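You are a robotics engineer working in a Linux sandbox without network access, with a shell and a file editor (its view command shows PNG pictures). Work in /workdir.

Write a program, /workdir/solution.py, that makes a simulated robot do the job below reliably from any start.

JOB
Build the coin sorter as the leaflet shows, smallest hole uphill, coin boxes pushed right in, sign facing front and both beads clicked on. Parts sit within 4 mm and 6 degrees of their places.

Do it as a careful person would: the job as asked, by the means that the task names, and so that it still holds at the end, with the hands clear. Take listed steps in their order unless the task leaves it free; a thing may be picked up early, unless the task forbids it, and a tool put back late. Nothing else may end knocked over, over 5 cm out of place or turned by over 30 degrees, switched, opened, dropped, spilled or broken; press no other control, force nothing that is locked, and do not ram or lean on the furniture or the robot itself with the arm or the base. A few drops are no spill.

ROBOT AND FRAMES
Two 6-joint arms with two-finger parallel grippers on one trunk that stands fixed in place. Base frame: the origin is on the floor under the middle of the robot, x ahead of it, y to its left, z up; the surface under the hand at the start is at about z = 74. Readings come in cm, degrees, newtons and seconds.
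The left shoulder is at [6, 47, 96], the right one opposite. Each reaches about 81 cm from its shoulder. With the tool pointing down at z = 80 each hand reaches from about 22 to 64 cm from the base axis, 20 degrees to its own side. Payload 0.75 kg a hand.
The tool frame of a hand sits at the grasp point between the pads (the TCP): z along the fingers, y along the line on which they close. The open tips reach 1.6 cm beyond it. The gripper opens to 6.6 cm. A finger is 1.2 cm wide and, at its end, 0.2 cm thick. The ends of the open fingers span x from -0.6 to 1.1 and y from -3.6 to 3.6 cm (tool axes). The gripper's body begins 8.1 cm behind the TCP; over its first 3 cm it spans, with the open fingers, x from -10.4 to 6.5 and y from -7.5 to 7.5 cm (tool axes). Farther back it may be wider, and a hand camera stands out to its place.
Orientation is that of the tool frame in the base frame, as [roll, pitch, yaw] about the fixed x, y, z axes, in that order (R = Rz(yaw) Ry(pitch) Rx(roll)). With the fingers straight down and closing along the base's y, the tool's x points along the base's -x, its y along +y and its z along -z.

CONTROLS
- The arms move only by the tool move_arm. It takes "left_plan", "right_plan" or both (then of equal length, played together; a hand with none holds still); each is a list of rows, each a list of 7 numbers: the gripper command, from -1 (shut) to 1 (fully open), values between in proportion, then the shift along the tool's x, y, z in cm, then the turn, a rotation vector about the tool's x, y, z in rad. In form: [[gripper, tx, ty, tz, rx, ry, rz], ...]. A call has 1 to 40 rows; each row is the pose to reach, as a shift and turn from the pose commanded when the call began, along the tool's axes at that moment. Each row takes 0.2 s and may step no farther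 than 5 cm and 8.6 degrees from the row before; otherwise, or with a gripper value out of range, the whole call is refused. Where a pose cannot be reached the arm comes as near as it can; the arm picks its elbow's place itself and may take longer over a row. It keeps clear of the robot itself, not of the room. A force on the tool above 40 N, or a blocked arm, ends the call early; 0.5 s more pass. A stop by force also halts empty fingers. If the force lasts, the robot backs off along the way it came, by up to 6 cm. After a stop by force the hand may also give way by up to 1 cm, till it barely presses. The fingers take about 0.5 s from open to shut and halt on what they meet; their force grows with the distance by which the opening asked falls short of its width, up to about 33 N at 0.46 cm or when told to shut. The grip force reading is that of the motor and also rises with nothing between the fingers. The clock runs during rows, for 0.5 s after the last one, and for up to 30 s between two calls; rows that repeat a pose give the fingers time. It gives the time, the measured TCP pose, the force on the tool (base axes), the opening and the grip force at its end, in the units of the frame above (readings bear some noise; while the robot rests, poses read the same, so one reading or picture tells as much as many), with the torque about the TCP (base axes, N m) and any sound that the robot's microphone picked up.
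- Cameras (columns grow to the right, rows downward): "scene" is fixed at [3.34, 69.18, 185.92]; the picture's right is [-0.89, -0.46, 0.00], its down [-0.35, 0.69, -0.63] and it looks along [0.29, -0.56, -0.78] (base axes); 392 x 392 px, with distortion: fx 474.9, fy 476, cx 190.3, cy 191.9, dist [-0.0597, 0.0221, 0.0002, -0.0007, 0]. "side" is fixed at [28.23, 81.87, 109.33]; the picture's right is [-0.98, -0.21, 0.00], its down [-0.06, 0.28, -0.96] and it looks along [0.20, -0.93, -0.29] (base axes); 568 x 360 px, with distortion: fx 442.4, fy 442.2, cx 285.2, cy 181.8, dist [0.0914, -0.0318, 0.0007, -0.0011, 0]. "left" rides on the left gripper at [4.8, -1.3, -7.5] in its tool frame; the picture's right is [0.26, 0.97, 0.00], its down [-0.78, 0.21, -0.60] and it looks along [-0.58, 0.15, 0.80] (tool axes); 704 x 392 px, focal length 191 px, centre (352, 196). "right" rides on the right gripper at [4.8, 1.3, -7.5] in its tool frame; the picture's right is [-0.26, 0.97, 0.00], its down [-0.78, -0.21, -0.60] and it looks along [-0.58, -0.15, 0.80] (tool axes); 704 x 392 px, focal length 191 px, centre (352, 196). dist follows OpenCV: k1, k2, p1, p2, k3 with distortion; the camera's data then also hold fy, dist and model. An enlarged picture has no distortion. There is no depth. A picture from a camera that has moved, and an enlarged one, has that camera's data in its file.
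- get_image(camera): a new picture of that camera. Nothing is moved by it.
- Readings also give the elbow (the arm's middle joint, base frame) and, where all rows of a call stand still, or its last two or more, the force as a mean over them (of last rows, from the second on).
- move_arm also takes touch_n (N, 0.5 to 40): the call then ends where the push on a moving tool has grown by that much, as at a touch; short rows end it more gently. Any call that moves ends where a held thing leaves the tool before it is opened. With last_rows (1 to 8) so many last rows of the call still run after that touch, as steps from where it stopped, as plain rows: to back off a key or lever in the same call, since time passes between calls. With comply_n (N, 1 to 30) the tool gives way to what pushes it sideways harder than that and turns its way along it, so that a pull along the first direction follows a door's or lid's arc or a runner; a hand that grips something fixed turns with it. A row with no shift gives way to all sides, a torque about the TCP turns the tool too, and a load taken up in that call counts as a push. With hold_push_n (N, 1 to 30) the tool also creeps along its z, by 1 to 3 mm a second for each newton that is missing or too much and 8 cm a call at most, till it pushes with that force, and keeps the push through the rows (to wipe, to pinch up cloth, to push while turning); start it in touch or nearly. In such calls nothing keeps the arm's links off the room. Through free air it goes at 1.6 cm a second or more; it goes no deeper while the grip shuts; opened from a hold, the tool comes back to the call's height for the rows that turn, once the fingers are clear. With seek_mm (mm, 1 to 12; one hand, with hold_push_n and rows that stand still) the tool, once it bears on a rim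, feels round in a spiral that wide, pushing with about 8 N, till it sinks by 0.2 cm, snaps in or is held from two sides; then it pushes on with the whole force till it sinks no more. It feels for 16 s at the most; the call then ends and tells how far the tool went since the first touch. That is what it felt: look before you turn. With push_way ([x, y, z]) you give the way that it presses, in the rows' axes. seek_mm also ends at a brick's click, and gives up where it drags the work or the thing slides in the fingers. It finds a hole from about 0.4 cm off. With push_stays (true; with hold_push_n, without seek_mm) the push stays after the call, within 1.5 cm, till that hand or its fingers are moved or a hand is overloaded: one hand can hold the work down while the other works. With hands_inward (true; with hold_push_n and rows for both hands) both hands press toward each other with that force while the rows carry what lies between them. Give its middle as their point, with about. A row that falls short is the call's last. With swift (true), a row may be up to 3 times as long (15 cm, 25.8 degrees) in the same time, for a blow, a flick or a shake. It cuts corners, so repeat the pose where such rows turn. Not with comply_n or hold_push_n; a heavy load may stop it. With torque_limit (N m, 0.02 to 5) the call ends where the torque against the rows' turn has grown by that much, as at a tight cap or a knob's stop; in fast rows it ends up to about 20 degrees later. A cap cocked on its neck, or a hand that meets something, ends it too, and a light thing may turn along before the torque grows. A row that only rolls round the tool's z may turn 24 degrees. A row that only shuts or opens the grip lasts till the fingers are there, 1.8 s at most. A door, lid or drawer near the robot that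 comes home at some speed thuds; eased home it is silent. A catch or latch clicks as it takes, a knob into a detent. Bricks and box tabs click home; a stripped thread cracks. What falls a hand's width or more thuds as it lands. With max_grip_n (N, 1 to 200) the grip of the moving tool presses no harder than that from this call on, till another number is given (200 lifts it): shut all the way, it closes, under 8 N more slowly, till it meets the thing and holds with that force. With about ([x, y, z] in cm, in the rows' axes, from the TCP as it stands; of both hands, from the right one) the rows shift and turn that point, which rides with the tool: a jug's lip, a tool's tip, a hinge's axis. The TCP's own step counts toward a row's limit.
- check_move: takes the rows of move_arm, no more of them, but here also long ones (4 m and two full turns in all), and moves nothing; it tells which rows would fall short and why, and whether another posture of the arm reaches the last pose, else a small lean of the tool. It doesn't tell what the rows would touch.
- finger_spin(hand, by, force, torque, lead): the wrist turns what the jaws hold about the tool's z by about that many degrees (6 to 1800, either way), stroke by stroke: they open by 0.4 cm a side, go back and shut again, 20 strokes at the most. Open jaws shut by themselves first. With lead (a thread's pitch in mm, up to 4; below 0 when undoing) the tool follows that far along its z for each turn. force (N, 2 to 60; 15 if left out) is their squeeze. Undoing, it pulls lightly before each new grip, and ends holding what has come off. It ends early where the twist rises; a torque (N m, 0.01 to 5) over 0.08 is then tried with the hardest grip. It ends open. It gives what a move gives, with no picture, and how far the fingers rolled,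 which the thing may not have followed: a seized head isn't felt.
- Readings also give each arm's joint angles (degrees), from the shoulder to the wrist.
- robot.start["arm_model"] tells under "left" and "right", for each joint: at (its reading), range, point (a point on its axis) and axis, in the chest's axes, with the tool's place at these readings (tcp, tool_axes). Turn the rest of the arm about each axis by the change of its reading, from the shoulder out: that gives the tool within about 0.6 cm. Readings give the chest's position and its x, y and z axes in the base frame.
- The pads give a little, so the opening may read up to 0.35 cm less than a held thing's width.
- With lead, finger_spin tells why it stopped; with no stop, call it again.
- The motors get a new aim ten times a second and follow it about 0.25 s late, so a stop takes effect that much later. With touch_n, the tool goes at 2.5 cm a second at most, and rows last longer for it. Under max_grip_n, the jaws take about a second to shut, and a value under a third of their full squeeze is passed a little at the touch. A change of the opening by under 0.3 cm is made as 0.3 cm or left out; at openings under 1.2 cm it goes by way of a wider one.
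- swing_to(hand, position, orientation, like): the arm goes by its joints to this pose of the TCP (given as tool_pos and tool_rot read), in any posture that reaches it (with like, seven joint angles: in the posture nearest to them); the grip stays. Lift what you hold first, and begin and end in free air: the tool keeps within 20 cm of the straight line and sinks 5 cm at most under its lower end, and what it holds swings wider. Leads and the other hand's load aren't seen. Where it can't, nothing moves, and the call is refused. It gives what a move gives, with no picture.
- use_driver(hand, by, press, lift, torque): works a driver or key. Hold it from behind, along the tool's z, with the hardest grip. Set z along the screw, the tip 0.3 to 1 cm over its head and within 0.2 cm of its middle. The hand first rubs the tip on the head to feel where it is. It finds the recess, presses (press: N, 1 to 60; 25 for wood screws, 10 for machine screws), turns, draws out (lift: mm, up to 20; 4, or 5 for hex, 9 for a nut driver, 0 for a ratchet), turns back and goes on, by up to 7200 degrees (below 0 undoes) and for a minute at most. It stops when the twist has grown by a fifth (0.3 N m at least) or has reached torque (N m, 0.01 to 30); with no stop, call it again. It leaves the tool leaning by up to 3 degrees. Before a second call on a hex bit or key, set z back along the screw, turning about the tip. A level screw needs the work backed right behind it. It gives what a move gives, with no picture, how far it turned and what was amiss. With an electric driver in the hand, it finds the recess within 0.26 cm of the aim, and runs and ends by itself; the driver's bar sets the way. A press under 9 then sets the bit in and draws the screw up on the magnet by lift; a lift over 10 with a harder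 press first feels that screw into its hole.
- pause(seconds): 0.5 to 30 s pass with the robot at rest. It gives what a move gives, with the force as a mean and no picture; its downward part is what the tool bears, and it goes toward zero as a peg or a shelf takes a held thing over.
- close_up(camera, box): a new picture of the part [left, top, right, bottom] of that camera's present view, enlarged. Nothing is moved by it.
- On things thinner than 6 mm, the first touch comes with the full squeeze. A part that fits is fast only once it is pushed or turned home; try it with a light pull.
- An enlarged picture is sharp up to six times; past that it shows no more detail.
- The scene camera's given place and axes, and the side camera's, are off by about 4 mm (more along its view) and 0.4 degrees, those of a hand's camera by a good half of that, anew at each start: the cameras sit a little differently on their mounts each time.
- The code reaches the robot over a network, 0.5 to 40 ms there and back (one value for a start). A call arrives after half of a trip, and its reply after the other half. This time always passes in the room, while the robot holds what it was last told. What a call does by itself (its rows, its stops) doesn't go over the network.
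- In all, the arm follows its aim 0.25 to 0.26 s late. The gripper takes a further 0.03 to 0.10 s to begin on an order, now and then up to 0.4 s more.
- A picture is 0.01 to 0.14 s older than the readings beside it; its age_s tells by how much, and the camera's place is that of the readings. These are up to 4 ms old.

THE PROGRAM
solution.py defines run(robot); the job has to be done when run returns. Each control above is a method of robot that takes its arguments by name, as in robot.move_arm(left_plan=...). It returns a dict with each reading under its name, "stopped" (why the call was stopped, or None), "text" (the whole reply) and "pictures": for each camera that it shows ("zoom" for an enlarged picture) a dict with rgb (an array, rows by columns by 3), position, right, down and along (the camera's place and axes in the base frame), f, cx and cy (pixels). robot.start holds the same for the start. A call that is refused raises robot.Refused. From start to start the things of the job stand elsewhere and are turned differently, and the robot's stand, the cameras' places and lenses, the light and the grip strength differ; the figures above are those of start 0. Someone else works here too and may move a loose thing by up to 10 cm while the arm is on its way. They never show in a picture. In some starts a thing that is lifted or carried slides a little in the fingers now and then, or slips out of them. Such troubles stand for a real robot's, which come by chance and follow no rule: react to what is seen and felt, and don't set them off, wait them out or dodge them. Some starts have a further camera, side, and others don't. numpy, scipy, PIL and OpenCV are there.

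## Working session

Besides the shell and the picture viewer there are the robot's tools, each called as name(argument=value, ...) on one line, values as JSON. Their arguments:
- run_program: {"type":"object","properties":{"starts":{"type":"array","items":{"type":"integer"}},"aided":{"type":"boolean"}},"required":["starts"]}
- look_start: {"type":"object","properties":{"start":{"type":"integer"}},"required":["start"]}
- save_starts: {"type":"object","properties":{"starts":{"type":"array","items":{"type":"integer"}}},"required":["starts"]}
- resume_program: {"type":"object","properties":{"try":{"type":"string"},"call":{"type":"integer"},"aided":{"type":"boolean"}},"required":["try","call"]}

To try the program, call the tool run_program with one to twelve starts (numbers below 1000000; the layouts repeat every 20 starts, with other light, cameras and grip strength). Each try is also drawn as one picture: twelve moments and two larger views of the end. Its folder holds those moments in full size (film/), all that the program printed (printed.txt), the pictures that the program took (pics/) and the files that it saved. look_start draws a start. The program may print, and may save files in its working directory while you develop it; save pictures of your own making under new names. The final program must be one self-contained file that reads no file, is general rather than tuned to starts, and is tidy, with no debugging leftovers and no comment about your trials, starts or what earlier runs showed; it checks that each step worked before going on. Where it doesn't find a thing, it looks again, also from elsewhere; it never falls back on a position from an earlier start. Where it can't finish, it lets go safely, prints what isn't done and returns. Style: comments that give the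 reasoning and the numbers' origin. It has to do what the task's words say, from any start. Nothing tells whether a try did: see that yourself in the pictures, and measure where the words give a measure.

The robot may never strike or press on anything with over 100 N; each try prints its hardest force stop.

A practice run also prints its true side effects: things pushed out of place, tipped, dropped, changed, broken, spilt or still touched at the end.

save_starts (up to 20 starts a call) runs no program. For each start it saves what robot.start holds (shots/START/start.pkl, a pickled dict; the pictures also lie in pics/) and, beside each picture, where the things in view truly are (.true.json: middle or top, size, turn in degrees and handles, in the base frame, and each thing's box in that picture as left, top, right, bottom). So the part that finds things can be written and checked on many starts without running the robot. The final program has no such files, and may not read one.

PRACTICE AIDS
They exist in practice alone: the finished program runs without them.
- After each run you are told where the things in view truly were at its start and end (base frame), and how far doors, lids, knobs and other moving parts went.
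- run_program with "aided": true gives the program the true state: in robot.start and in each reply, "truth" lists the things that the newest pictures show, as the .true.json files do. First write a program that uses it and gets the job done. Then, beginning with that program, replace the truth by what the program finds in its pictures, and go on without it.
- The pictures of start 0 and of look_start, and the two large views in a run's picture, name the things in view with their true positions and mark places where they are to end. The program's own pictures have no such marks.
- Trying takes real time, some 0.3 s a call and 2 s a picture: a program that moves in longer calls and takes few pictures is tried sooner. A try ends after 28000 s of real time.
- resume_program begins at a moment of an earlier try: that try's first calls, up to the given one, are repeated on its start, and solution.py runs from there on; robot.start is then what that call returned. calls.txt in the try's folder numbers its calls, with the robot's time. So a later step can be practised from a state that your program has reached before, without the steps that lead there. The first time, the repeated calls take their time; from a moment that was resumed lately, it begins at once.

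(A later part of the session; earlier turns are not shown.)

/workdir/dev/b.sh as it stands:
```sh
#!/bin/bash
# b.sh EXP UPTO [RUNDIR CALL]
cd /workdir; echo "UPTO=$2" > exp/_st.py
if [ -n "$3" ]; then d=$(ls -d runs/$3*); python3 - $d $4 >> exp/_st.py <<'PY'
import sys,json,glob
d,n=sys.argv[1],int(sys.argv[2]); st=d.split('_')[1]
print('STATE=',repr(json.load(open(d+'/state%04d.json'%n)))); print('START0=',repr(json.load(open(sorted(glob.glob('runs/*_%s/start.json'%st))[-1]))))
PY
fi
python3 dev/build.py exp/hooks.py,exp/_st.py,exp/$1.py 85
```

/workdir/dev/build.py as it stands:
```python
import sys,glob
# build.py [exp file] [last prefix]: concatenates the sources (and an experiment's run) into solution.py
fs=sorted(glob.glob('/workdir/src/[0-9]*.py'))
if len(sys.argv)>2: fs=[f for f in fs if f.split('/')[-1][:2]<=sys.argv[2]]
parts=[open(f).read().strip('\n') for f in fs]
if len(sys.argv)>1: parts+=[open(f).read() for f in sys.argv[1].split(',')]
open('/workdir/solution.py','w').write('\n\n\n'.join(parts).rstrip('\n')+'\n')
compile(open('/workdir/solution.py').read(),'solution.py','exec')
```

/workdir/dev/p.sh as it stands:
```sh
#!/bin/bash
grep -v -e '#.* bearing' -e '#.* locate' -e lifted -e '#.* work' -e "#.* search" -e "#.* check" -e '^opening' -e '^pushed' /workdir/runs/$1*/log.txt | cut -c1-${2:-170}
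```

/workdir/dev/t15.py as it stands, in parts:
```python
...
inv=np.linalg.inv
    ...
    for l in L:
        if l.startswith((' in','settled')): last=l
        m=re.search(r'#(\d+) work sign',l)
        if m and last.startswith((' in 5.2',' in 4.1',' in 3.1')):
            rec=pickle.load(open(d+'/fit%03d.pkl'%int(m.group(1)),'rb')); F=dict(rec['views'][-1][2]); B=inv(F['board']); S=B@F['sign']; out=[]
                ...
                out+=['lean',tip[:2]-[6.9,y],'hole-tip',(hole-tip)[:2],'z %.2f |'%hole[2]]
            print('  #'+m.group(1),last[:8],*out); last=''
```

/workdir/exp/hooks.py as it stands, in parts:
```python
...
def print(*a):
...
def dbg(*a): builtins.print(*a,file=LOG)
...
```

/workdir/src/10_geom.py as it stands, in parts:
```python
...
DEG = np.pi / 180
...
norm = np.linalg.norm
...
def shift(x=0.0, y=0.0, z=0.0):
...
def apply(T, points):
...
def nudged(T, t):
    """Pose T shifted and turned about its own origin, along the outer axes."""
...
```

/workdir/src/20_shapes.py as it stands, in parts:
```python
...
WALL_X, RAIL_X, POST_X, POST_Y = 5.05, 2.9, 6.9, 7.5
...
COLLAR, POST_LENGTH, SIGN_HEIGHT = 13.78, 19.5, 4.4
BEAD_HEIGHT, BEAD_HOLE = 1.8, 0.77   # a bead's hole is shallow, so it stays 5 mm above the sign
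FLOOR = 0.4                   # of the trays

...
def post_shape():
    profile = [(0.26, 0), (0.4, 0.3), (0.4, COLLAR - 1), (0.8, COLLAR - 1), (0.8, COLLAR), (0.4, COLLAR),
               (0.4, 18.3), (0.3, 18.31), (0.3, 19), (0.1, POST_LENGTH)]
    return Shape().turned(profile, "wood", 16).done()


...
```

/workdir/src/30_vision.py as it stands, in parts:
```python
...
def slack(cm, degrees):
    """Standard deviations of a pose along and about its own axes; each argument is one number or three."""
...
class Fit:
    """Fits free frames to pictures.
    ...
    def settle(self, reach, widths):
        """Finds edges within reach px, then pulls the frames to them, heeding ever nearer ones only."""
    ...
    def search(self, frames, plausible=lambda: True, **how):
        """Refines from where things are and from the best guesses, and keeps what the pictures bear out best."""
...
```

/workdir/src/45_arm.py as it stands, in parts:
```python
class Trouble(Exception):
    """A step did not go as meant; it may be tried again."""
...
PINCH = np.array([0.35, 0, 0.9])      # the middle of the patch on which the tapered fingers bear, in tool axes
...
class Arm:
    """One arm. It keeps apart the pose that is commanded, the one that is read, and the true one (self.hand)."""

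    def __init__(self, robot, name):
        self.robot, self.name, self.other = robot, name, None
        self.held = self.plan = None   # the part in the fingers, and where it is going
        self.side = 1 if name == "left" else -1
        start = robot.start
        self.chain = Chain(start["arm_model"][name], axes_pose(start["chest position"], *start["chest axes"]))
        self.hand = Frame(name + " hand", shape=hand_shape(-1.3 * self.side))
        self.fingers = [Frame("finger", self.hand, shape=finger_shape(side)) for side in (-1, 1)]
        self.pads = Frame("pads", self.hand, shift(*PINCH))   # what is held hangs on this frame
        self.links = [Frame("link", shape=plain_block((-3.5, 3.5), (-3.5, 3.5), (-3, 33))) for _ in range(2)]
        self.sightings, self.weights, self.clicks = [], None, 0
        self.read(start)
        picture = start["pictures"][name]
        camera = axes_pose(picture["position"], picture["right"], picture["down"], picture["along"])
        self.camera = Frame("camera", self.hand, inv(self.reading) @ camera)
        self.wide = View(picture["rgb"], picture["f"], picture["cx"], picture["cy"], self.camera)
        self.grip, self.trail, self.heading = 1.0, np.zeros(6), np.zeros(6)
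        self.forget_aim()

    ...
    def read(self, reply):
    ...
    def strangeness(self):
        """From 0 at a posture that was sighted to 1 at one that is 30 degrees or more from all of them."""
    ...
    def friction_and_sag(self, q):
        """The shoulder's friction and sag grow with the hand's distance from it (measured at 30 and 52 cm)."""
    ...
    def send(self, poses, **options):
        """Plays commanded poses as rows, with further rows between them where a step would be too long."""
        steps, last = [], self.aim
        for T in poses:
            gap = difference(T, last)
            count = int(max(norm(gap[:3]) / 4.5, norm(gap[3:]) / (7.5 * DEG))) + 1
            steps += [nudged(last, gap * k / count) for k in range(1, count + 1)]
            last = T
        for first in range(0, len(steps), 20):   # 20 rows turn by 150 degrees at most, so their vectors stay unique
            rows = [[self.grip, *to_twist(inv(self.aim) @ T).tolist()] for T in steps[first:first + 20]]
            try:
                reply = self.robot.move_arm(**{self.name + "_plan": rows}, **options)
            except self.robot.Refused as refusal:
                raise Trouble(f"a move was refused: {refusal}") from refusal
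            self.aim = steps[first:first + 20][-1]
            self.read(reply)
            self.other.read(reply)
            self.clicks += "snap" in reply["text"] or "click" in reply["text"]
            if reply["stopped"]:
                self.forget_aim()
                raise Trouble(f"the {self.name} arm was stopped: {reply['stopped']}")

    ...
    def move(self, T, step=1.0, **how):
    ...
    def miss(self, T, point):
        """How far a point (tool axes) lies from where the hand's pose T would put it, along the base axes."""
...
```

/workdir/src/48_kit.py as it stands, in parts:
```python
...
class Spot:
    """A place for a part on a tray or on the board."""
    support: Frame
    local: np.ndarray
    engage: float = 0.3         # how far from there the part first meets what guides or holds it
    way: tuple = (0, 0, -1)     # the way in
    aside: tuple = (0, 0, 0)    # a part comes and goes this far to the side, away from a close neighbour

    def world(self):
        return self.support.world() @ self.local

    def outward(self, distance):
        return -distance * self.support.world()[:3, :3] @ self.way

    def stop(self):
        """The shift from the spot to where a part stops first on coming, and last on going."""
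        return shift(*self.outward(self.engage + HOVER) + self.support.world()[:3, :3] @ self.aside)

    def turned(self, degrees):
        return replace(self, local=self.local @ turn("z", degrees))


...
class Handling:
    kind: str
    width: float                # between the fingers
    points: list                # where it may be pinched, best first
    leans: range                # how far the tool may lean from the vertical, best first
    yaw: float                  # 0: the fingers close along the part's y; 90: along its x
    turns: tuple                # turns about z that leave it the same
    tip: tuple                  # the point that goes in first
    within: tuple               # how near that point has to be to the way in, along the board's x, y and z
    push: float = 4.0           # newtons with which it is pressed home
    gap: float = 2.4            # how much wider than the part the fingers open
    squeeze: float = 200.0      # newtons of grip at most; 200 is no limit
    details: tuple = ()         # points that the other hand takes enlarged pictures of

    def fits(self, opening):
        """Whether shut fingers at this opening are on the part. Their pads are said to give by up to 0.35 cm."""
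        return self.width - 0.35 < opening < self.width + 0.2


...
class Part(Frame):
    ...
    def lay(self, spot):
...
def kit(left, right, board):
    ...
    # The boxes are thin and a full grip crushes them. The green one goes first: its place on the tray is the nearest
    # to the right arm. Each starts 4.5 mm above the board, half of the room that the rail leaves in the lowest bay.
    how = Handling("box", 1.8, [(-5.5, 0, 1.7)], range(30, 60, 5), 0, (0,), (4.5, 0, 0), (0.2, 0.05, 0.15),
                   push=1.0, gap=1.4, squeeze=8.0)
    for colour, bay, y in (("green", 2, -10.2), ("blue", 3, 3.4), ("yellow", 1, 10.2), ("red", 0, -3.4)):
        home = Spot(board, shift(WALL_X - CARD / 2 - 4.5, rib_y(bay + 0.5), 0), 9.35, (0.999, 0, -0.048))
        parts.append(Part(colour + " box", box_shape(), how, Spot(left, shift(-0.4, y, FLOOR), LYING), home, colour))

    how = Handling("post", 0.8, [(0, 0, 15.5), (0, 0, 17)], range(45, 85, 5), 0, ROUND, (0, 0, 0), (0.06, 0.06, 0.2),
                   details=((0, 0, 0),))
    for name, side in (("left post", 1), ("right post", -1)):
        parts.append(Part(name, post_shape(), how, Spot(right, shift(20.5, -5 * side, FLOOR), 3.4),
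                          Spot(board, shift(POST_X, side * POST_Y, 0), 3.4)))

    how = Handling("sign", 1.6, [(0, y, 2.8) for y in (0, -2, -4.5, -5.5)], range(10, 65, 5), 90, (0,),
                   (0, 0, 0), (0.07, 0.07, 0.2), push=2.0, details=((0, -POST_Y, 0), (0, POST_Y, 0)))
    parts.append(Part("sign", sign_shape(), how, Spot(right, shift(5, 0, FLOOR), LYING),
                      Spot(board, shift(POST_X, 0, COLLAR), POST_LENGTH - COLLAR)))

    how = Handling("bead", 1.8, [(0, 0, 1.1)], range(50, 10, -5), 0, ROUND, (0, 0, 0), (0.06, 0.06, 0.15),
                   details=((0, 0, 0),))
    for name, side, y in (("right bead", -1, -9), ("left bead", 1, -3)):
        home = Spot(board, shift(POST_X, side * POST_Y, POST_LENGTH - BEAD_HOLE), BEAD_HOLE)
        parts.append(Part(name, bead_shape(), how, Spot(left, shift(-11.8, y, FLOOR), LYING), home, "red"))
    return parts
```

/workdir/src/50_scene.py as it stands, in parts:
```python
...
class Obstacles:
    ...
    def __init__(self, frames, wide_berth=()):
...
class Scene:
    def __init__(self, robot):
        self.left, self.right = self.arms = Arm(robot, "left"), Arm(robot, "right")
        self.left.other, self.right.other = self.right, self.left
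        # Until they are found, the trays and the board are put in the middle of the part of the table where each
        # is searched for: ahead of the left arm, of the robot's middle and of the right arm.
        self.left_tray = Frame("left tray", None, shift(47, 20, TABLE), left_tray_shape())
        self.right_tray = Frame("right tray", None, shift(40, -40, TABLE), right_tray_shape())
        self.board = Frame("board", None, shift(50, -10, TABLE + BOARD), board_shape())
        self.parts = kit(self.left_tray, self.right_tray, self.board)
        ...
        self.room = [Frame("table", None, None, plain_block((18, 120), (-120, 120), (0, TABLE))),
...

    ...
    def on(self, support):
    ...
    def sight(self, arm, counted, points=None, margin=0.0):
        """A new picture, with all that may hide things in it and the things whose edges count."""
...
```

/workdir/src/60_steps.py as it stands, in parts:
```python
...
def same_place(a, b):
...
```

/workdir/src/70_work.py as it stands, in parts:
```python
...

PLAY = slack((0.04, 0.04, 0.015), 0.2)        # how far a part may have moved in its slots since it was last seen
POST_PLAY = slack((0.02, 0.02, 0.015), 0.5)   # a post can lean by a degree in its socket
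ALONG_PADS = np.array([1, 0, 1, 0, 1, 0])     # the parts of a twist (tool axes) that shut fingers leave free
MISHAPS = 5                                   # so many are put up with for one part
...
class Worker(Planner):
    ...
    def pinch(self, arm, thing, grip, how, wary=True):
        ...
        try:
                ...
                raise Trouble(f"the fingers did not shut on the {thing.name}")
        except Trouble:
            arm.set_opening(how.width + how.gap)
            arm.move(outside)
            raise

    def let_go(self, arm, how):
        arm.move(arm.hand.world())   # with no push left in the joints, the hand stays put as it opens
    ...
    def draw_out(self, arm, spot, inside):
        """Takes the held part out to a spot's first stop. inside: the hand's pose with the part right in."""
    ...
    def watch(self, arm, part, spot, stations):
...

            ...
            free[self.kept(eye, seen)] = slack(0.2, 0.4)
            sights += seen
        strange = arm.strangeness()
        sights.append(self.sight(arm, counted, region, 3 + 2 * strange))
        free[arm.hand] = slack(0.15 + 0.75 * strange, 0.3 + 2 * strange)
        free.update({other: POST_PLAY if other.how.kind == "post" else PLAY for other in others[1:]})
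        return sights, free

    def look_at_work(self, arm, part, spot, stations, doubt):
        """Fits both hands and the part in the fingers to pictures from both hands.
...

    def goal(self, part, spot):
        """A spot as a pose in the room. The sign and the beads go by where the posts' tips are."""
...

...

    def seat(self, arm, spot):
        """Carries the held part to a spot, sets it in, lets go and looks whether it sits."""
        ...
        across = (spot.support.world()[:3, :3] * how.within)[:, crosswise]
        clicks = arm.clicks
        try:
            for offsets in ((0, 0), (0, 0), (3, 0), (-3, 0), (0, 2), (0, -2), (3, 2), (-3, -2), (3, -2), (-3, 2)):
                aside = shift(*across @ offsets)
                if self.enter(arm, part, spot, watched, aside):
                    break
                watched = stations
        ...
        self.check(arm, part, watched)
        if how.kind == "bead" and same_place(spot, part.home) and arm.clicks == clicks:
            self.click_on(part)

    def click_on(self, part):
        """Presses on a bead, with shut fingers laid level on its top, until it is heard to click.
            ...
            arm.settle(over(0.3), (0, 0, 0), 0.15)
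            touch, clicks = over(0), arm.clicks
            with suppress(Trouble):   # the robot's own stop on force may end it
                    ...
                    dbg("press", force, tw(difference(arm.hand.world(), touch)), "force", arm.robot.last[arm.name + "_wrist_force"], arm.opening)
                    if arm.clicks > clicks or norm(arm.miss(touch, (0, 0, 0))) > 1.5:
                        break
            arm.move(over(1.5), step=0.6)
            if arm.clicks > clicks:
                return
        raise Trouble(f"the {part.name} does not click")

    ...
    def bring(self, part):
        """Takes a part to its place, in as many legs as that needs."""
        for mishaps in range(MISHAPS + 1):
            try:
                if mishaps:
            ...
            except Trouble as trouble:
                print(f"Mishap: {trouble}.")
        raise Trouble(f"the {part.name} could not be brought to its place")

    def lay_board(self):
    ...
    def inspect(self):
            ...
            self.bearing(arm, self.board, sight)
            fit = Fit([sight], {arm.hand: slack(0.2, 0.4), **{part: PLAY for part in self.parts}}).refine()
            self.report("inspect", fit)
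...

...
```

```bash
cd /workdir; python3 - <<'E'
import re
def sub(f,a,b):
    s=open(f).read(); assert s.count(a)==1,(f,a,s.count(a)); open(f,'w').write(s.replace(a,b))
f='src/20_shapes.py'
sub(f,"""BEAD_HEIGHT, BEAD_HOLE = 1.8, 0.77   # a bead's hole is shallow, so it stays 5 mm above the sign
""","""PEG = 0.8                     # length of the thinner peg at a post's top, which takes the bead
BEAD_HEIGHT = 1.8
""")
sub(f,"""               (0.4, 18.3), (0.3, 18.31), (0.3, 19), (0.1, POST_LENGTH)]""",
"""               (0.4, POST_LENGTH - PEG), (0.25, POST_LENGTH - PEG + 0.01), (0.25, 19.1), (0.1, POST_LENGTH)]""")
f='src/48_kit.py'
sub(f,"""    aside: tuple = (0, 0, 0)    # a part comes and goes this far to the side, away from a close neighbour
""","""    aside: tuple = (0, 0, 0)    # a part comes and goes this far to the side, away from a close neighbour
    ledge: float = 0.0          # so much farther in, the way gets narrower still
""")
sub(f,"""    details: tuple = ()         # points that the other hand takes enlarged pictures of
""","""    details: tuple = ()         # points that the other hand takes enlarged pictures of
    play: tuple = ((0.04, 0.04, 0.015), 0.2)   # cm and degrees by which it may move in its place between two looks
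""")
sub(f,"""(0.06, 0.06, 0.2),
                   details=((0, 0, 0),))""","""(0.06, 0.06, 0.2),
                   details=((0, 0, 0),), play=((0.02, 0.02, 0.015), 0.7))""")
sub(f,"""    how = Handling("post", 0.8,""","""    # A post can lean by a degree in its socket, which is 3 mm at its top; the sign and the beads sway with it.
    swaying = (0.15, 0.15, 0.03), 0.7
    how = Handling("post", 0.8,""")
sub(f,"""(0, 0, 0), (0.07, 0.07, 0.2), push=2.0, details=((0, -POST_Y, 0), (0, POST_Y, 0)))""",
"""(0, 0, 0), (0.05, 0.05, 0.15), push=2.0, details=((0, -POST_Y, 0), (0, POST_Y, 0)), play=swaying)""")
sub(f,"""Spot(board, shift(POST_X, 0, COLLAR), POST_LENGTH - COLLAR)))""","""Spot(board, shift(POST_X, 0, COLLAR), POST_LENGTH - COLLAR, ledge=PEG)))""")
sub(f,"""(0.06, 0.06, 0.15),
                   details=((0, 0, 0),))""","""(0.06, 0.06, 0.15),
                   details=((0, 0, 0),), play=swaying)""")
sub(f,"POST_LENGTH - BEAD_HOLE), BEAD_HOLE)","POST_LENGTH - PEG), PEG)")
f='src/70_work.py'
sub(f,"""PLAY = slack((0.04, 0.04, 0.015), 0.2)        # how far a part may have moved in its slots since it was last seen
POST_PLAY = slack((0.02, 0.02, 0.015), 0.5)   # a post can lean by a degree in its socket
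""","""PEG_ROOM = 0.24                               # the radius of the sign's holes less that of the posts' pegs
""")
sub(f,"""            sights += seen
        strange = arm.strangeness()
""","""            sights += seen
        # Any touch may have tipped a post over to the other side of its socket, so each is searched for from upright.
        for post in others[1:]:
            if post.how.kind == "post":
                post.lay(post.spot)
                Fit([(*sight[:2], [post]) for sight in sights], {post: slack(*post.how.play)}).search([post], keep=1)
        strange = arm.strangeness()
""")
sub(f,"""        free.update({other: POST_PLAY if other.how.kind == "post" else PLAY for other in others[1:]})""",
"""        free.update({other: slack(*other.how.play) for other in others[1:]})""")
s=open(f).read()
a=s.index("    def goal(self, part, spot):"); b=s.index("    def seat(self, arm, spot):")
s=s[:a]+'''    def leans(self):
        """How far the tips of the left and of the right post lie from over their sockets."""
        return [(apply(post.local, (0, 0, POST_LENGTH)) - post.home.local[:3, 3]) * [1, 1, 0]
                for post in self.parts if post.how.kind == "post"]

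    def goal(self, part, spot, short=0.0):
        """The pose in the room of a part that is so far short of a spot, on its way in.

        The beads and the sign go by where the posts' tips are; on its way down, the sign draws the posts upright.
        """
        target = spot.local
        if part.how.kind == "bead" and same_place(spot, part.home):
            target = shift(*self.leans()[int(target[1, 3] < 0)]) @ target
        if part.how.kind == "sign" and same_place(spot, part.home):
            left, right = np.array(self.leans()) * min(short / (spot.engage - spot.ledge), 1)
            target = nudged(target, np.r_[(left + right) / 2, 0, 0, (right - left)[0] / (2 * POST_Y)])
        return shift(*spot.outward(short)) @ spot.support.world() @ target

    def hand_at(self, arm, spot, short=0.0):
        """The hand's pose that has the held part so far short of a spot."""
        return self.goal(arm.held, spot, short) @ inv(arm.held.world()) @ arm.hand.world()

    def short_of(self, part, spot):
        """How far a part's tip still has to go."""
        tip = part.how.tip
        return (apply(part.world(), tip) - apply(self.goal(part, spot), tip)) @ spot.outward(1)

    def steady(self, arm, spot, T):
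        """Brings the hand to a pose, as exactly as the held part needs it for going into a spot."""
        how = arm.held.how
        points = apply(inv(arm.hand.world()) @ arm.held.world(), how.details or how.tip)
        arm.settle(T, points, how.within, spot.support.world()[:3, :3], tries=12)
        dbg("settled", *arm.miss(T, points) @ spot.support.world()[:3, :3], *(self.leans() if spot.ledge else ()))

    def line_up(self, arm, spot, stations, rim, aside=np.eye(4)):
        """Looks at the held part just short of a rim that lies so far out from a spot, and sets it right over it."""
        arm.move(self.hand_at(arm, spot, rim + 0.5), step=0.5, learn=0.5)
        self.look_at_work(arm, arm.held, spot, stations, 0.5)
        self.steady(arm, spot, aside @ self.hand_at(arm, spot, rim + 0.25))

    def thread(self, arm, sign, spot, stations):
        """Lowers the sign over the posts' pegs, to just above their shoulders. False where it rests on a tip."""
        if self.short_of(sign, spot) > spot.engage - 0.3:
            self.line_up(arm, spot, stations, spot.engage)
        over = self.hand_at(arm, spot, spot.engage - spot.ledge + 0.3)
        arm.move(over, step=0.35)
        dbg(" peg", arm.miss(over, PINCH))
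        if self.short_of(sign, spot) > spot.engage - 0.15:
            return False
        # The holes have under 1 mm of room round the posts. If these splay, the one that leans more is pushed up.
        (_, left, _), (_, right, _) = self.leans()
        if abs(left - right) > 0.1:
            push = -np.sign(left + right) * (PEG_ROOM + abs(left - right) / 2)
            dbg(" splay", left, right, push)
            self.steady(arm, spot, shift(*push * spot.support.world()[:3, 1]) @ over)
        return True

    def enter(self, arm, part, spot, stations, aside):
        """Lines the held part up and slides it in. False where it meets a rim instead.

        The joints give way, so a part that is held up stays short of its aim, and presses with a few newtons only.
        """
        if spot.ledge and not self.thread(arm, part, spot, stations):
            return False
        rim = spot.engage - spot.ledge
        self.line_up(arm, spot, stations, rim, aside)
        for n, short in enumerate(np.linspace(max(rim - 0.5, 0), 0, int(rim / 1.4) + 1 + (rim > 0.5))):
            trail = arm.trail
            arm.move(aside @ self.hand_at(arm, spot, short), step=0.35, learn=0.4)
            dbg(" in", round(short, 2), arm.miss(self.hand_at(arm, spot, short), apply(inv(arm.hand.world()) @ part.world(), part.how.tip)) @ spot.support.world()[:3, :3])
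            allowed = short + (0.45 if n else 0.33)
            # A long way in is watched as it goes. Once in, a part that seems held up is looked at before it is drawn out.
            if rim > 4 and n % 2 == 0 and short > 0 or n and self.short_of(part, spot) > allowed:
                self.look_at_work(arm, part, spot, stations, 0.5)
            if self.short_of(part, spot) > allowed:
                arm.trail = trail   # this miss was no fault of the command
                return False
        return True

'''+s[b:]
s=s.replace("**{part: PLAY for part in self.parts}}","**{part: slack(*part.how.play) for part in self.parts}}")
open(f,'w').write(s)
E
grep -n "BEAD_HOLE\|PLAY" src/*.py; sed -i 's/(" in 5.2",.*)):/XX/' dev/t15.py; sed -i "s/if m and last.startswith((' in 5.2',' in 4.1',' in 3.1')):/if m:/; s/if l.startswith((' in','settled')): last=l/if l.startswith((' in','settled',' peg',' splay')): last+=l[:7]/; s/last\[:8\]/last.ljust(22)/" dev/t15.py; dev/b.sh e5 19 030_start12 1292; ls runs | tail -5
```

```text
030_start8
031_start3
032_start3
033_start3
034_start3
```

resume_program(try="030_start12", call=1292)

```text
start 12: the program ran to its end; ended at 3083 s after 473 calls; force stops 3, the hardest at 42 N; side effects: none; picture: runs/035_start12/film.png
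truly, at the start (base frame, cm): stop wall middle [32.7, -42.9, 77.7], turned -88.0 degrees; upright rib middle [51.0, 13.7, 81.0], turned -90.0 degrees; upright rib middle [51.0, 28.7, 80.5], turned -90.0 degrees; upright rib middle [51.0, 8.7, 80.1], turned -90.0 degrees; upright rib middle [51.0, 18.7, 79.6], turned -90.0 degrees; upright rib middle [51.0, 23.7, 79.6], turned -90.0 degrees; holed ramp middle [27.2, -43.0, 75.6], turned -88.0 degrees; side rail middle [48.1, -42.4, 80.0], turned -88.0 degrees; side rail middle [43.3, -42.6, 80.0], turned -88.0 degrees; coin slot block middle [28.2, 24.7, 75.6], turned 0.0 degrees; coin box middle [38.7, 15.3, 76.1], turned -90.0 degrees; coin box middle [38.7, 28.9, 76.1], turned -90.0 degrees; coin box middle [38.7, 8.5, 76.1], turned -90.0 degrees; coin box middle [38.7, 22.1, 76.1], turned -90.0 degrees; sign post middle [53.0, -37.3, 84.1], turned -88.0 degrees; sign post middle [53.3, -47.3, 84.1], turned -88.0 degrees
truly, at the end (base frame, cm): stop wall middle [52.9, -11.0, 77.5], turned -91.0 degrees; upright rib middle [48.0, -0.5, 80.8], turned -92.0 degrees; upright rib middle [47.9, -5.7, 80.3], turned -91.0 degrees; upright rib middle [47.8, -10.9, 79.9], turned -91.0 degrees; upright rib middle [47.7, -16.1, 79.4], turned -91.0 degrees; upright rib middle [47.6, -21.4, 79.4], turned -91.0 degrees; holed ramp middle [47.8, -9.4, 85.2], turned -91.0 degrees; side rail middle [45.0, -10.0, 84.9], turned -91.0 degrees; side rail middle [50.8, -10.1, 84.9], turned -91.0 degrees; coin slot block middle [48.0, -0.4, 90.0], turned 89.0 degrees; coin box middle [47.3, -3.2, 77.4], turned -91.0 degrees; coin box middle [47.2, -8.3, 77.4], turned -91.0 degrees; coin box middle [47.1, -13.6, 77.4], turned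 -91.0 degrees; coin box middle [47.0, -18.8, 77.4], turned -91.0 degrees; sign post middle [54.4, -19.2, 87.0], turned -135.0 degrees; sign post middle [54.6, -4.2, 88.8], turned -82.0 degrees
Mishap: the left bead does not click.
Mishap: the board is not where it was.
Mishap: the board is not where it was.
Mishap: the board is not where it was.
Mishap: the board is not where it was.
Mishap: the board is not where it was.
TROUBLE the left bead could not be brought to its place
Not done: left bead.
```

```bash
cd /workdir; python3 dev/t15.py 035 | cut -c1-170; dev/p.sh 035 200 | tail -90
```

```text
/workdir/runs/035_start12 == sign right lean 50 [ 0.  -2.   2.8] to [ 6.9   0.   13.78]
  #492                        lean [-0.01  0.05] hole-tip [ 0.37 -0.66] z 20.60 | lean [-0.24  0.28] hole-tip [ 0.30 -0.88] z 20.91 |
  #495                        lean [-0.03  0.04] hole-tip [ 0.00  0.06] z 20.02 | lean [-0.25  0.32] hole-tip [-0.01 -0.22] z 20.07 |
  #499 settled peg [  splay settled lean [-0.05  0.12] hole-tip [-0.01  0.16] z 19.28 | lean [ 0.03 -0.15] hole-tip [-0.30  0.44] z 19.33 |
  #502 settled in 4.4         lean [-0.04  0.08] hole-tip [ 0.11  0.18] z 18.73 | lean [ 0.06  0.08] hole-tip [ 0.05  0.18] z 18.65 |
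  #507  peg [-                lean [-0.04  0.19] hole-tip [ 0.10  0.00] z 19.30 | lean [ 0.05  0.29] hole-tip [ 0.16 -0.10] z 19.33 |
  #511 settled in 4.4         lean [ 0.03  0.10] hole-tip [-0.11  0.18] z 18.75 | lean [ 0.10  0.04] hole-tip [-0.20  0.23] z 18.71 |
  #514  peg [-                lean [-0.03  0.12] hole-tip [ 0.07 -0.17] z 18.86 | lean [ 0.07  0.20] hole-tip [ 0.00 -0.24] z 18.92 |
  #517 settled in 4.4         lean [ 0.05  0.20] hole-tip [ 0.13  0.15] z 18.72 | lean [ 0.13  0.20] hole-tip [ 0.10  0.16] z 18.73 |
  #520  peg [-                lean [ 0.14  0.14] hole-tip [-0.03  0.14] z 19.43 | lean [ 0.14  0.10] hole-tip [ 0.03  0.19] z 19.45 |
  #523 settled in 4.4         lean [-0.13  0.04] hole-tip [-0.10 -0.10] z 17.76 | lean [-0.05  0.08] hole-tip [-0.04 -0.13] z 17.68 |
  #526  in 3.3 in 2.2         lean [-0.18 -0.27] hole-tip [-0.05 -0.07] z 15.67 | lean [-0.37 -0.24] hole-tip [-0.05 -0.09] z 15.92 |
  #530  in 1.1 in 0.0         lean [ 0.02  0.06] hole-tip [-0.08 -0.01] z 13.81 | lean [-0.10 -0.04] hole-tip [ 0.01  0.09] z 13.80 |
 in 4.42 [-0.19 -0.07 -0.17]
 in 3.32 [-0.08  0.18  0.02]
 in 2.21 [-0.25 -0.18 -0.08]
 in 1.11 [-0.07 -0.02 -0.12]
 in 0.0 [-0.04  0.    0.24]
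seen [-0.07 0.04 0.02 0.03 -0.03 -0.12]
left at [-0.01 0.09 0.07 -0.12 0.37 0.02] 0.8431116112751215
-- checkpoint 1505 clock 2622 cpu 77
== right bead right lean 50 [0.  0.  1.1] to [ 6.9 -7.5 18.7]
pinch miss [ 0.16 -0.05 -0.  ]
stations [array([-20.55,  22.72,  17.86]), array([-4.03, 33.03, 13.17])]
settled [-0.05 -0.03 -0.1 ]
 in 0.3 [-0.   -0.09  0.01]
 in 0.0 [ 0.03 -0.05  0.09]
seen [ 0.19 -0.01 0.04 -0.45 0.1  0.42]
left at [ 0.02 -0.02 0.03 -0.18 0.  -0.04] 0.9663567889371966
click_on right [  44.19   25.97  103.94 -117.04   48.51  131.21]
stations [array([-20.55,  22.72,  17.86]), array([-4.03, 33.03, 13.17])]
press 3 [-0.01 -0.03 -0.09 -0.63 -0.02 0.12] force [-2.9, -3.9, 8.4] 0.0
press 5 [ 0.01 0.02 -0.09 -0.33 -0.17 0.17] force [-0.3, 0.1, 12.6] 0.0
press 7 [ 0.01 0.09 -0.1 -0.36 -0.33 0.37] force [0.0, -1.7, 15.1] 0.0
press 9 [ 0.04 0.  -0.14 -1.  -0.19 0.15] force [-6.5, -7.2, 18.3] 0.0
press 11 [ 0.04 0.08 -0.11 -0.83 -0.45 0.42] force [0.9, 1.0, 20.9] 0.0
   TEXT 1584 ['heard: snap']
press 13 [ 0.05 0.08 -0.24 -0.91 -0.38 0.23] force [-3.0, -4.2, 24.2] 0.0
-- checkpoint 1585 clock 2754 cpu 103
== left bead right lean 45 [0.  0.  1.1] to [ 6.9  7.5 18.7]
pinch miss [ 0.09 -0.01 -0.07]
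stations [array([-15.3 ,  16.47,  19.05]), array([-30.6 ,   1.54,  18.76])]
settled [ 0.01 -0.04 -0.06]
 in 0.3 [-0.    0.13 -0.01]
 in 0.0 [-0.01  0.2   0.02]
   TEXT 1629 ['heard: snap']
seen [ 0.07 0.19 -0.05 0.78 -0.47 0.49]
left at [-0.  -0.02 -0.06 -0.23 -0.14 0.12] 0.930213659717163
click_on right [  47.04   34.57   88.11 -144.39   26.66  144.27]
stations [array([-10.52,  19.87,  19.05]), array([-33.22,   1.77,  13.17])]
press 3 [-0.11 0.16 -0.03 -0.03 -0.06 0.38] force [-5.7, -5.6, 11.6] 0.0
press 5 [-0.05 0.13 -0.05 -0.13 -0.31 0.2 ] force [-2.6, -2.8, 13.0] 0.0
press 7 [-0.04 0.14 -0.04 0.04 -0.37 0.37] force [3.1, 2.7, 15.4] 0.0
press 9 [-0.02 0.09 -0.06 -0.17 -0.41 0.2 ] force [-2.9, -3.5, 18.7] 0.0
press 11 [-0.  0.07 -0.08 -0.05 -0.33 0.18] force [-1.7, -2.4, 23.3] 0.0
press 13 [ 0.01 0.09 -0.07 0.2 -0.24 0.06] force [-5.3, -6.6, 26.7] 0.0
press 15 [ 0.03 0.11 -0.07 -0.  -0.46 0.37] force [-0.9, 1.1, 28.3] 0.0
press 17 [ 0.05 0.08 -0.09 -0.13 -0.54 0.38] force [-2.5, -3.1, 32.9] 0.0
press 19 [ 0.08 0.04 -0.1 -0.36 -0.62 0.23] force [-4.6, -6.4, 35.4] 0.0
   TEXT 1667 ['stopped in row 4 (right hand): the force on the tool passed its limit at 40 N (the readings are from after the stop); the commanded pose is now the measured one']
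press 3 [-0.03 0.09 -0.07 0.23 -0.01 0.28] force [2.6, 2.9, 10.0] 0.0
press 5 [ 0.03 -0.01 -0.08 -0.03 -0.16 -0.16] force [-4.6, -5.1, 14.3] 0.0
press 7 [ 0.04 0.01 -0.09 0.  -0.1 -0.26] force [-5.2, -4.9, 15.8] 0.01
press 9 [ 0.04 0.05 -0.11 0.01 -0.09 -0.16] force [-2.6, -3.3, 18.7] 0.01
press 11 [ 0.07 0.04 -0.12 0.11 -0.09 -0.27] force [-5.1, -5.3, 23.6] 0.01
press 13 [ 0.09 0.07 -0.13 0.07 -0.18 -0.17] force [-7.3, -8.6, 25.8] 0.01
press 15 [ 0.06 0.13 -0.13 0.17 -0.17 0.02] force [-4.1, -5.6, 29.7] 0.01
press 17 [ 0.03 0.21 -0.15 0.15 -0.43 0.21] force [-2.9, -3.9, 33.7] 0.01
press 19 [ 0.1  0.16 -0.14 0.17 -0.4  0.12] force [-1.1, -3.4, 36.8] 0.01
   TEXT 1687 ['stopped in row 4 (right hand): the force on the tool passed its limit at 40 N (the readings are from after the stop); the commanded pose is now the measured one']
press 3 [ 0.07 -0.18 -0.09 0.07 0.22 -0.37] force [-3.0, -4.0, 12.1] 0.0
press 5 [ 0.08 -0.08 -0.09 -0.03 -0.  -0.24] force [-5.4, -6.8, 14.0] 0.01
press 7 [ 0.05 -0.05 -0.09 0.07 -0.02 -0.44] force [-4.3, -3.7, 17.9] 0.01
press 9 [ 0.  0.08 -0.09 0.  -0.17 -0.14] force [-1.9, -2.3, 19.4] 0.01
press 11 [-0.02 0.1 -0.11 0.1 -0.17 -0.06] force [-1.5, 0.1, 22.8] 0.01
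press 13 [-0.02 0.09 -0.12 -0.08 -0.35 -0.04] force [2.0, 1.2, 26.3] 0.01
press 15 [-0.01 0.09 -0.13 -0.13 -0.46 -0.12] force [-3.5, -4.0, 29.6] 0.0
press 17 [-0.03 0.12 -0.14 -0.37 -0.55 0.01] force [-5.3, -7.4, 33.3] 0.0
press 19 [-0.  0.1 -0.14 -0.12 -0.42 -0.03] force [-4.3, -3.5, 35.6] 0.0
   TEXT 1704 ['stopped in row 4 (right hand): the force on the tool passed its limit at 42 N (the readings are from after the stop); the commanded pose is now the measured one']
Mishap: the left bead does not click.
  #595 find board 0.89/701 board[-0.19 0.25 -0.  -0.  0.  -0.19] right h[-0.03 -0.02 -0.07 0.04 -0.4 -0.03]
  #596 again left bead 0.98/61 left be[ 0.22 -0.1 -0.07 -0.12 0.21 0.01] left bead 0.98/61
== left bead right lean 50 [0.  0.  1.1] to [ 6.9  7.5 18.7]
pinch miss [-0.17 -0.03 -0.18]
stations [array([-15.3 ,  16.47,  19.05]), array([-27.61,   1.28,  11.12])]
Mishap: the board is not where it was.
  #603 find board 0.74/533 board[ 0.03 0.14 -0.  -0.  -0.  -0.11] left ha[-0.07 -0.01 -0.14 0.5  0.42 -0.24]
stations [array([-15.3 ,  16.47,  19.05]), array([-27.61,   1.28,  11.12])]
Mishap: the board is not where it was.
  #606 find board 0.72/553 board[ 0.01 0.03 0.  -0.  0.  -0.03] left ha[-0.01 -0.  -0.03 -0.1  0.07 0.05]
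  #607 find board 0.72/544 board[ 0.11 2.93 -0.  -0.  -0.  -0.24] left ha[-0.12 -0.04 -0.12 -0.2  0.16 0.17]
stations [array([-15.3 ,  16.47,  19.05]), array([-27.61,   1.28,  11.12])]
Mishap: the board is not where it was.
  #610 find board 0.73/549 board[ 0.03 -0.01 0.  0.  0.  -0.09] left ha[ 0.01 -0.  0.02 0.  -0.02 -0. ]
stations [array([-15.3 ,  16.47,  19.05]), array([-27.61,   1.28,  11.12])]
Mishap: the board is not where it was.
  #613 find board 0.74/558 board[ 0.03 0.01 0.  -0.  0.  0.09] left ha[ 0.  -0.  0.  -0.06 -0.04 0.04]
stations [array([-15.3 ,  16.47,  19.05]), array([-27.61,   1.28,  11.12])]
Mishap: the board is not where it was.
TROUBLE the left bead could not be brought to its place
stations [array([-15.3 ,  16.47,  19.05]), array([-27.61,   1.28,  11.12])]
Not done: left bead.
```

View /workdir/runs/035_start12/film.png

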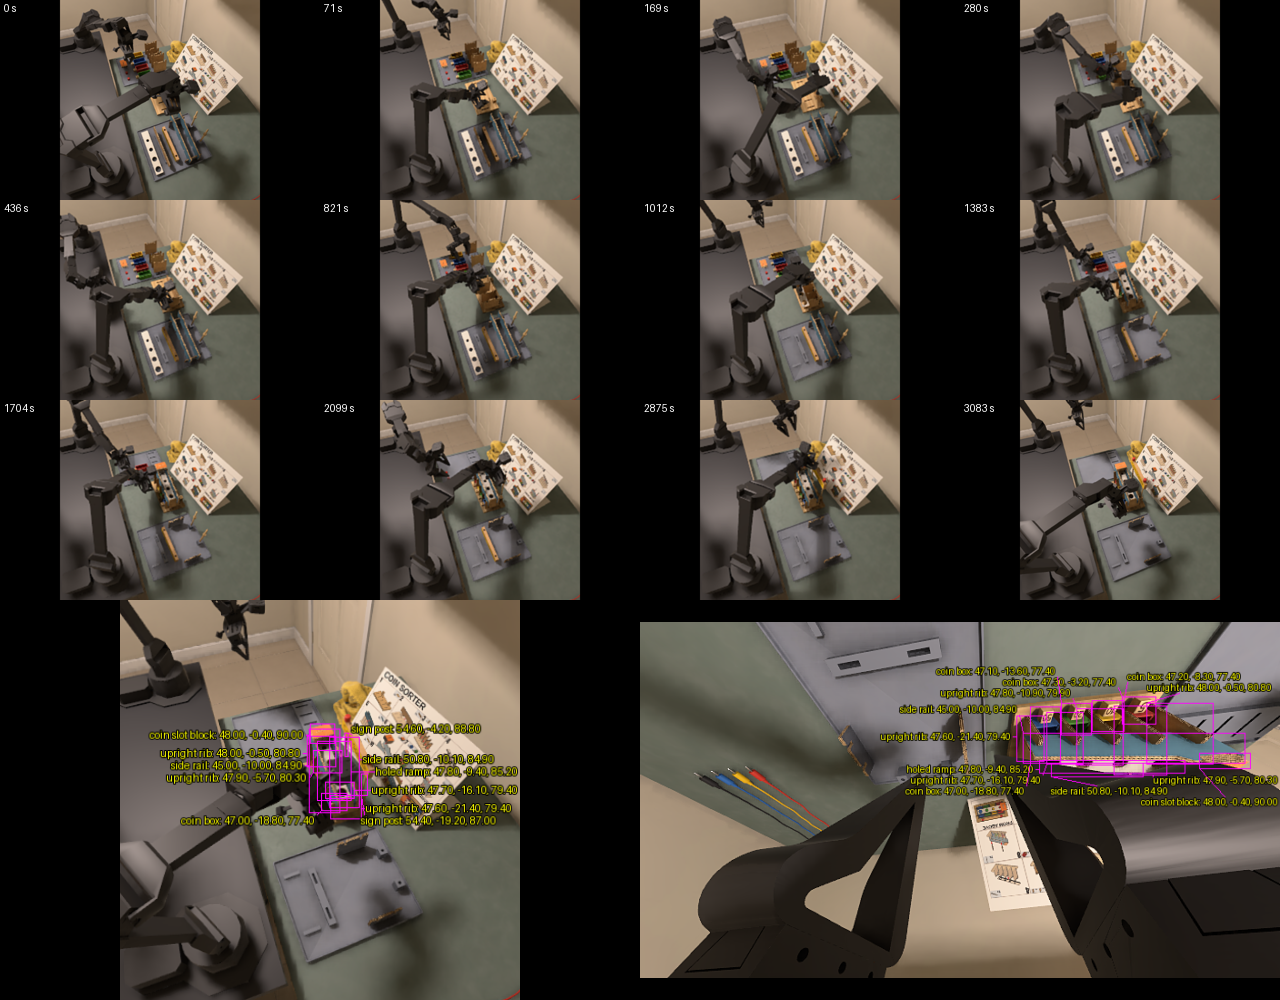

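```bash
cd /workdir; dev/p.sh 035 200 | head -40; grep -n "heard" runs/0*/log.txt | head -30; sed -n 1620,1635p runs/035_start12/calls.txt | cut -c1-200;  grep -n "^162[0-9]\| 162[0-9] " runs/035_start12/calls.txt | head -3 | cut -c1-200
```

```text
== sign right lean 50 [ 0.  -2.   2.8] to [ 6.9   0.   13.78]
pinch miss [0.03 0.03 0.05]
stations [array([-17.21,  18.74,  14.86]), array([-3.54, 27.41, 12.42])]
settled [ 0.08 -0.    0.07] [ 0.1  -0.    0.09] [-0.03  0.05  0.  ] [-0.26  0.34  0.  ]
 peg [ 0.14  0.   -0.02]
 splay 0.045359230071205126 0.336347544316391 -0.38549415712259294
settled [ 0.   -0.01 -0.08] [-0.01 -0.01 -0.1 ] [-0.03  0.05  0.  ] [-0.26  0.34  0.  ]
settled [-0.01 -0.05 -0.01] [ 0.02 -0.05 -0.03] [-0.05  0.13  0.  ] [ 0.03 -0.16  0.  ]
 in 4.42 [0.07 0.19 0.44]
 peg [-0.08  0.03 -0.02]
settled [0.   0.18 0.1 ] [-0.04  0.18  0.16] [-0.05  0.21  0.  ] [0.05 0.31 0.  ]
 in 4.42 [-0.11  0.03  0.12]
 peg [-0.09  0.07 -0.09]
settled [-0.02 -0.   -0.06] [-0.01 -0.   -0.08] [-0.03  0.13  0.  ] [0.08 0.21 0.  ]
 in 4.42 [0.16 0.11 0.35]
 peg [-0.01  0.05 -0.27]
settled [ 0.   -0.01 -0.06] [ 0.01 -0.01 -0.06] [0.15 0.15 0.  ] [0.14 0.1  0.  ]
 in 4.42 [-0.19 -0.07 -0.17]
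 in 3.32 [-0.08  0.18  0.02]
 in 2.21 [-0.25 -0.18 -0.08]
 in 1.11 [-0.07 -0.02 -0.12]
 in 0.0 [-0.04  0.    0.24]
seen [-0.07 0.04 0.02 0.03 -0.03 -0.12]
left at [-0.01 0.09 0.07 -0.12 0.37 0.02] 0.8431116112751215
-- checkpoint 1505 clock 2622 cpu 77
== right bead right lean 50 [0.  0.  1.1] to [ 6.9 -7.5 18.7]
pinch miss [ 0.16 -0.05 -0.  ]
stations [array([-20.55,  22.72,  17.86]), array([-4.03, 33.03, 13.17])]
settled [-0.05 -0.03 -0.1 ]
 in 0.3 [-0.   -0.09  0.01]
 in 0.0 [ 0.03 -0.05  0.09]
seen [ 0.19 -0.01 0.04 -0.45 0.1  0.42]
left at [ 0.02 -0.02 0.03 -0.18 0.  -0.04] 0.9663567889371966
click_on right [  44.19   25.97  103.94 -117.04   48.51  131.21]
stations [array([-20.55,  22.72,  17.86]), array([-4.03, 33.03, 13.17])]
press 3 [-0.01 -0.03 -0.09 -0.63 -0.02 0.12] force [-2.9, -3.9, 8.4] 0.0
press 5 [ 0.01 0.02 -0.09 -0.33 -0.17 0.17] force [-0.3, 0.1, 12.6] 0.0
press 7 [ 0.01 0.09 -0.1 -0.36 -0.33 0.37] force [0.0, -1.7, 15.1] 0.0
press 9 [ 0.04 0.  -0.14 -1.  -0.19 0.15] force [-6.5, -7.2, 18.3] 0.0
press 11 [ 0.04 0.08 -0.11 -0.83 -0.45 0.42] force [0.9, 1.0, 20.9] 0.0
runs/028_start4/log.txt:740:   TEXT 1068 ['heard: snap']
runs/028_start4/log.txt:762:   TEXT 1103 ['heard: snap']
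runs/028_start5/log.txt:784:   TEXT 1204 ['heard: snap']
runs/028_start5/log.txt:811:   TEXT 1251 ['heard: snap']
runs/028_start7/log.txt:675:   TEXT 956 ['heard: snap']
runs/028_start7/log.txt:697:   TEXT 996 ['heard: snap']
runs/029_start9/log.txt:86:   TEXT 1248 ['heard: snap']
runs/029_start9/log.txt:114:   TEXT 1307 ['heard: snap']
runs/030_start10/log.txt:835:   TEXT 1321 ['heard: snap']
runs/030_start10/log.txt:856:   TEXT 1359 ['heard: snap']
runs/030_start3/log.txt:831:   TEXT 1342 ['heard: snap']
runs/030_start6/log.txt:715:   TEXT 1106 ['heard: snap']
runs/030_start6/log.txt:741:   TEXT 1158 ['heard: snap']
runs/031_start3/log.txt:104:   TEXT 1527 ['heard: thud']
runs/033_start3/log.txt:34:   TEXT 1414 ['heard: snap']
runs/034_start3/log.txt:34:   TEXT 1414 ['heard: snap']
runs/035_start12/log.txt:122:   TEXT 1584 ['heard: snap']
runs/035_start12/log.txt:144:   TEXT 1629 ['heard: snap']
1620 2831.6 s move_arm
1621 2832.8 s move_arm
1622 2833.9 s move_arm
1623 2835.1 s move_arm
1624 2836.4 s move_arm
1625 2837.6 s move_arm
1626 2838.9 s move_arm
1627 2838.9 s close_up
1628 2839.1 s close_up
1629 2843.7 s move_arm
1630 2845.4 s move_arm
1631 2845.5 s close_up
1632 2845.6 s close_up
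1633 2846.8 s close_up
1634 2852.0 s move_arm
1635 2853.1 s move_arm
1620:1620 2831.6 s move_arm
1621:1621 2832.8 s move_arm
1622:1622 2833.9 s move_arm
```

```bash
cd /workdir; cat > dev/sub.py <<'E'
def sub(f,a,b):
    f='/workdir/'+f; s=open(f).read(); assert s.count(a)==1,(f,a,s.count(a)); open(f,'w').write(s.replace(a,b))
E
python3 - <<'E'
import sys; sys.path.insert(0,'dev')
from sub import sub
f='src/45_arm.py'
sub(f,"""    def __init__(self, robot, name):
        self.robot, self.name, self.other = robot, name, None
""","""    def __init__(self, robot, name, sounds):
        self.robot, self.name, self.sounds, self.other = robot, name, sounds, None
""")
sub(f,"self.sightings, self.weights, self.clicks = [], None, 0","self.sightings, self.weights = [], None")
sub(f,"""            self.clicks += "snap" in reply["text"] or "click" in reply["text"]
""","""            self.sounds.update(sound for sound in ("snap", "click") if sound in reply["text"])
""")
f='src/50_scene.py'
sub(f,"""        self.left, self.right = self.arms = Arm(robot, "left"), Arm(robot, "right")
""","""        self.sounds = set()   # what was heard, in moves of either arm, since work on the present part began
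        self.left, self.right = self.arms = Arm(robot, "left", self.sounds), Arm(robot, "right", self.sounds)
""")
f='src/70_work.py'
sub(f,"""        clicks = arm.clicks
        try:
""","""        try:
""")
sub(f,"""                if self.enter(arm, part, spot, watched, aside):
""","""                if self.enter(arm, part, spot, watched, aside) or self.clicked(part):
""")
sub(f,"""        except Trouble:
            if how.fits(arm.opening):
                self.draw_out(arm, spot, self.hand_at(arm, spot))
            raise
""","""        except Trouble:
            if not self.clicked(part):
                if how.fits(arm.opening):
                    self.draw_out(arm, spot, self.hand_at(arm, spot))
                raise
""")
sub(f,"""        if how.kind == "bead" and same_place(spot, part.home) and arm.clicks == clicks:
            self.click_on(part)
""","""        if how.kind == "bead" and same_place(spot, part.home) and not self.clicked(part):
            self.click_on(part)

    def clicked(self, part):
        \"\"\"Whether a bead was heard to click on. It must then not be pulled at again, for its post would come along.\"\"\"
        return part.how.kind == "bead" and bool(self.sounds)
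""")
sub(f,"touch, clicks = over(0), arm.clicks","touch = over(0)")
sub(f,"if arm.clicks > clicks or norm(","if self.clicked(part) or norm(")
sub(f,"""            if arm.clicks > clicks:
                return
""","""            if self.clicked(part):
                return
""")
sub(f,'''        """Takes a part to its place, in as many legs as that needs."""
''','''        """Takes a part to its place, in as many legs as that needs."""
        self.sounds.clear()
''')
sub(f,"""                print(f"Mishap: {trouble}.")
        raise Trouble(f"the {part.name} could not""","""                print(f"Mishap: {trouble}.")
                part.done = self.clicked(part)
        raise Trouble(f"the {part.name} could not""")
E
cat >> exp/hooks.py <<'E'
_follow=Arm.follow
MOVES=open('moves.txt','w',buffering=1)
def follow(self,path,learn=0.0):
    q0,trail,h0=self.q,self.trail,self.heading
    _follow(self,path,learn)
    MOVES.write(repr([self.name,self.robot.n,learn,self.held.name if self.held else '',len(path)]+[np.round(x,4).tolist() for x in (q0/DEG,path[-1]/DEG,self.q/DEG,self.aim_q/DEG,h0,self.heading,trail/DEG,self.friction_and_sag(path[-1])[0]/DEG,self.friction_and_sag(path[-1])[1]/DEG)])+'\n')
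Arm.follow=follow
E
dev/b.sh e5 19
```

```text
(no output)
```

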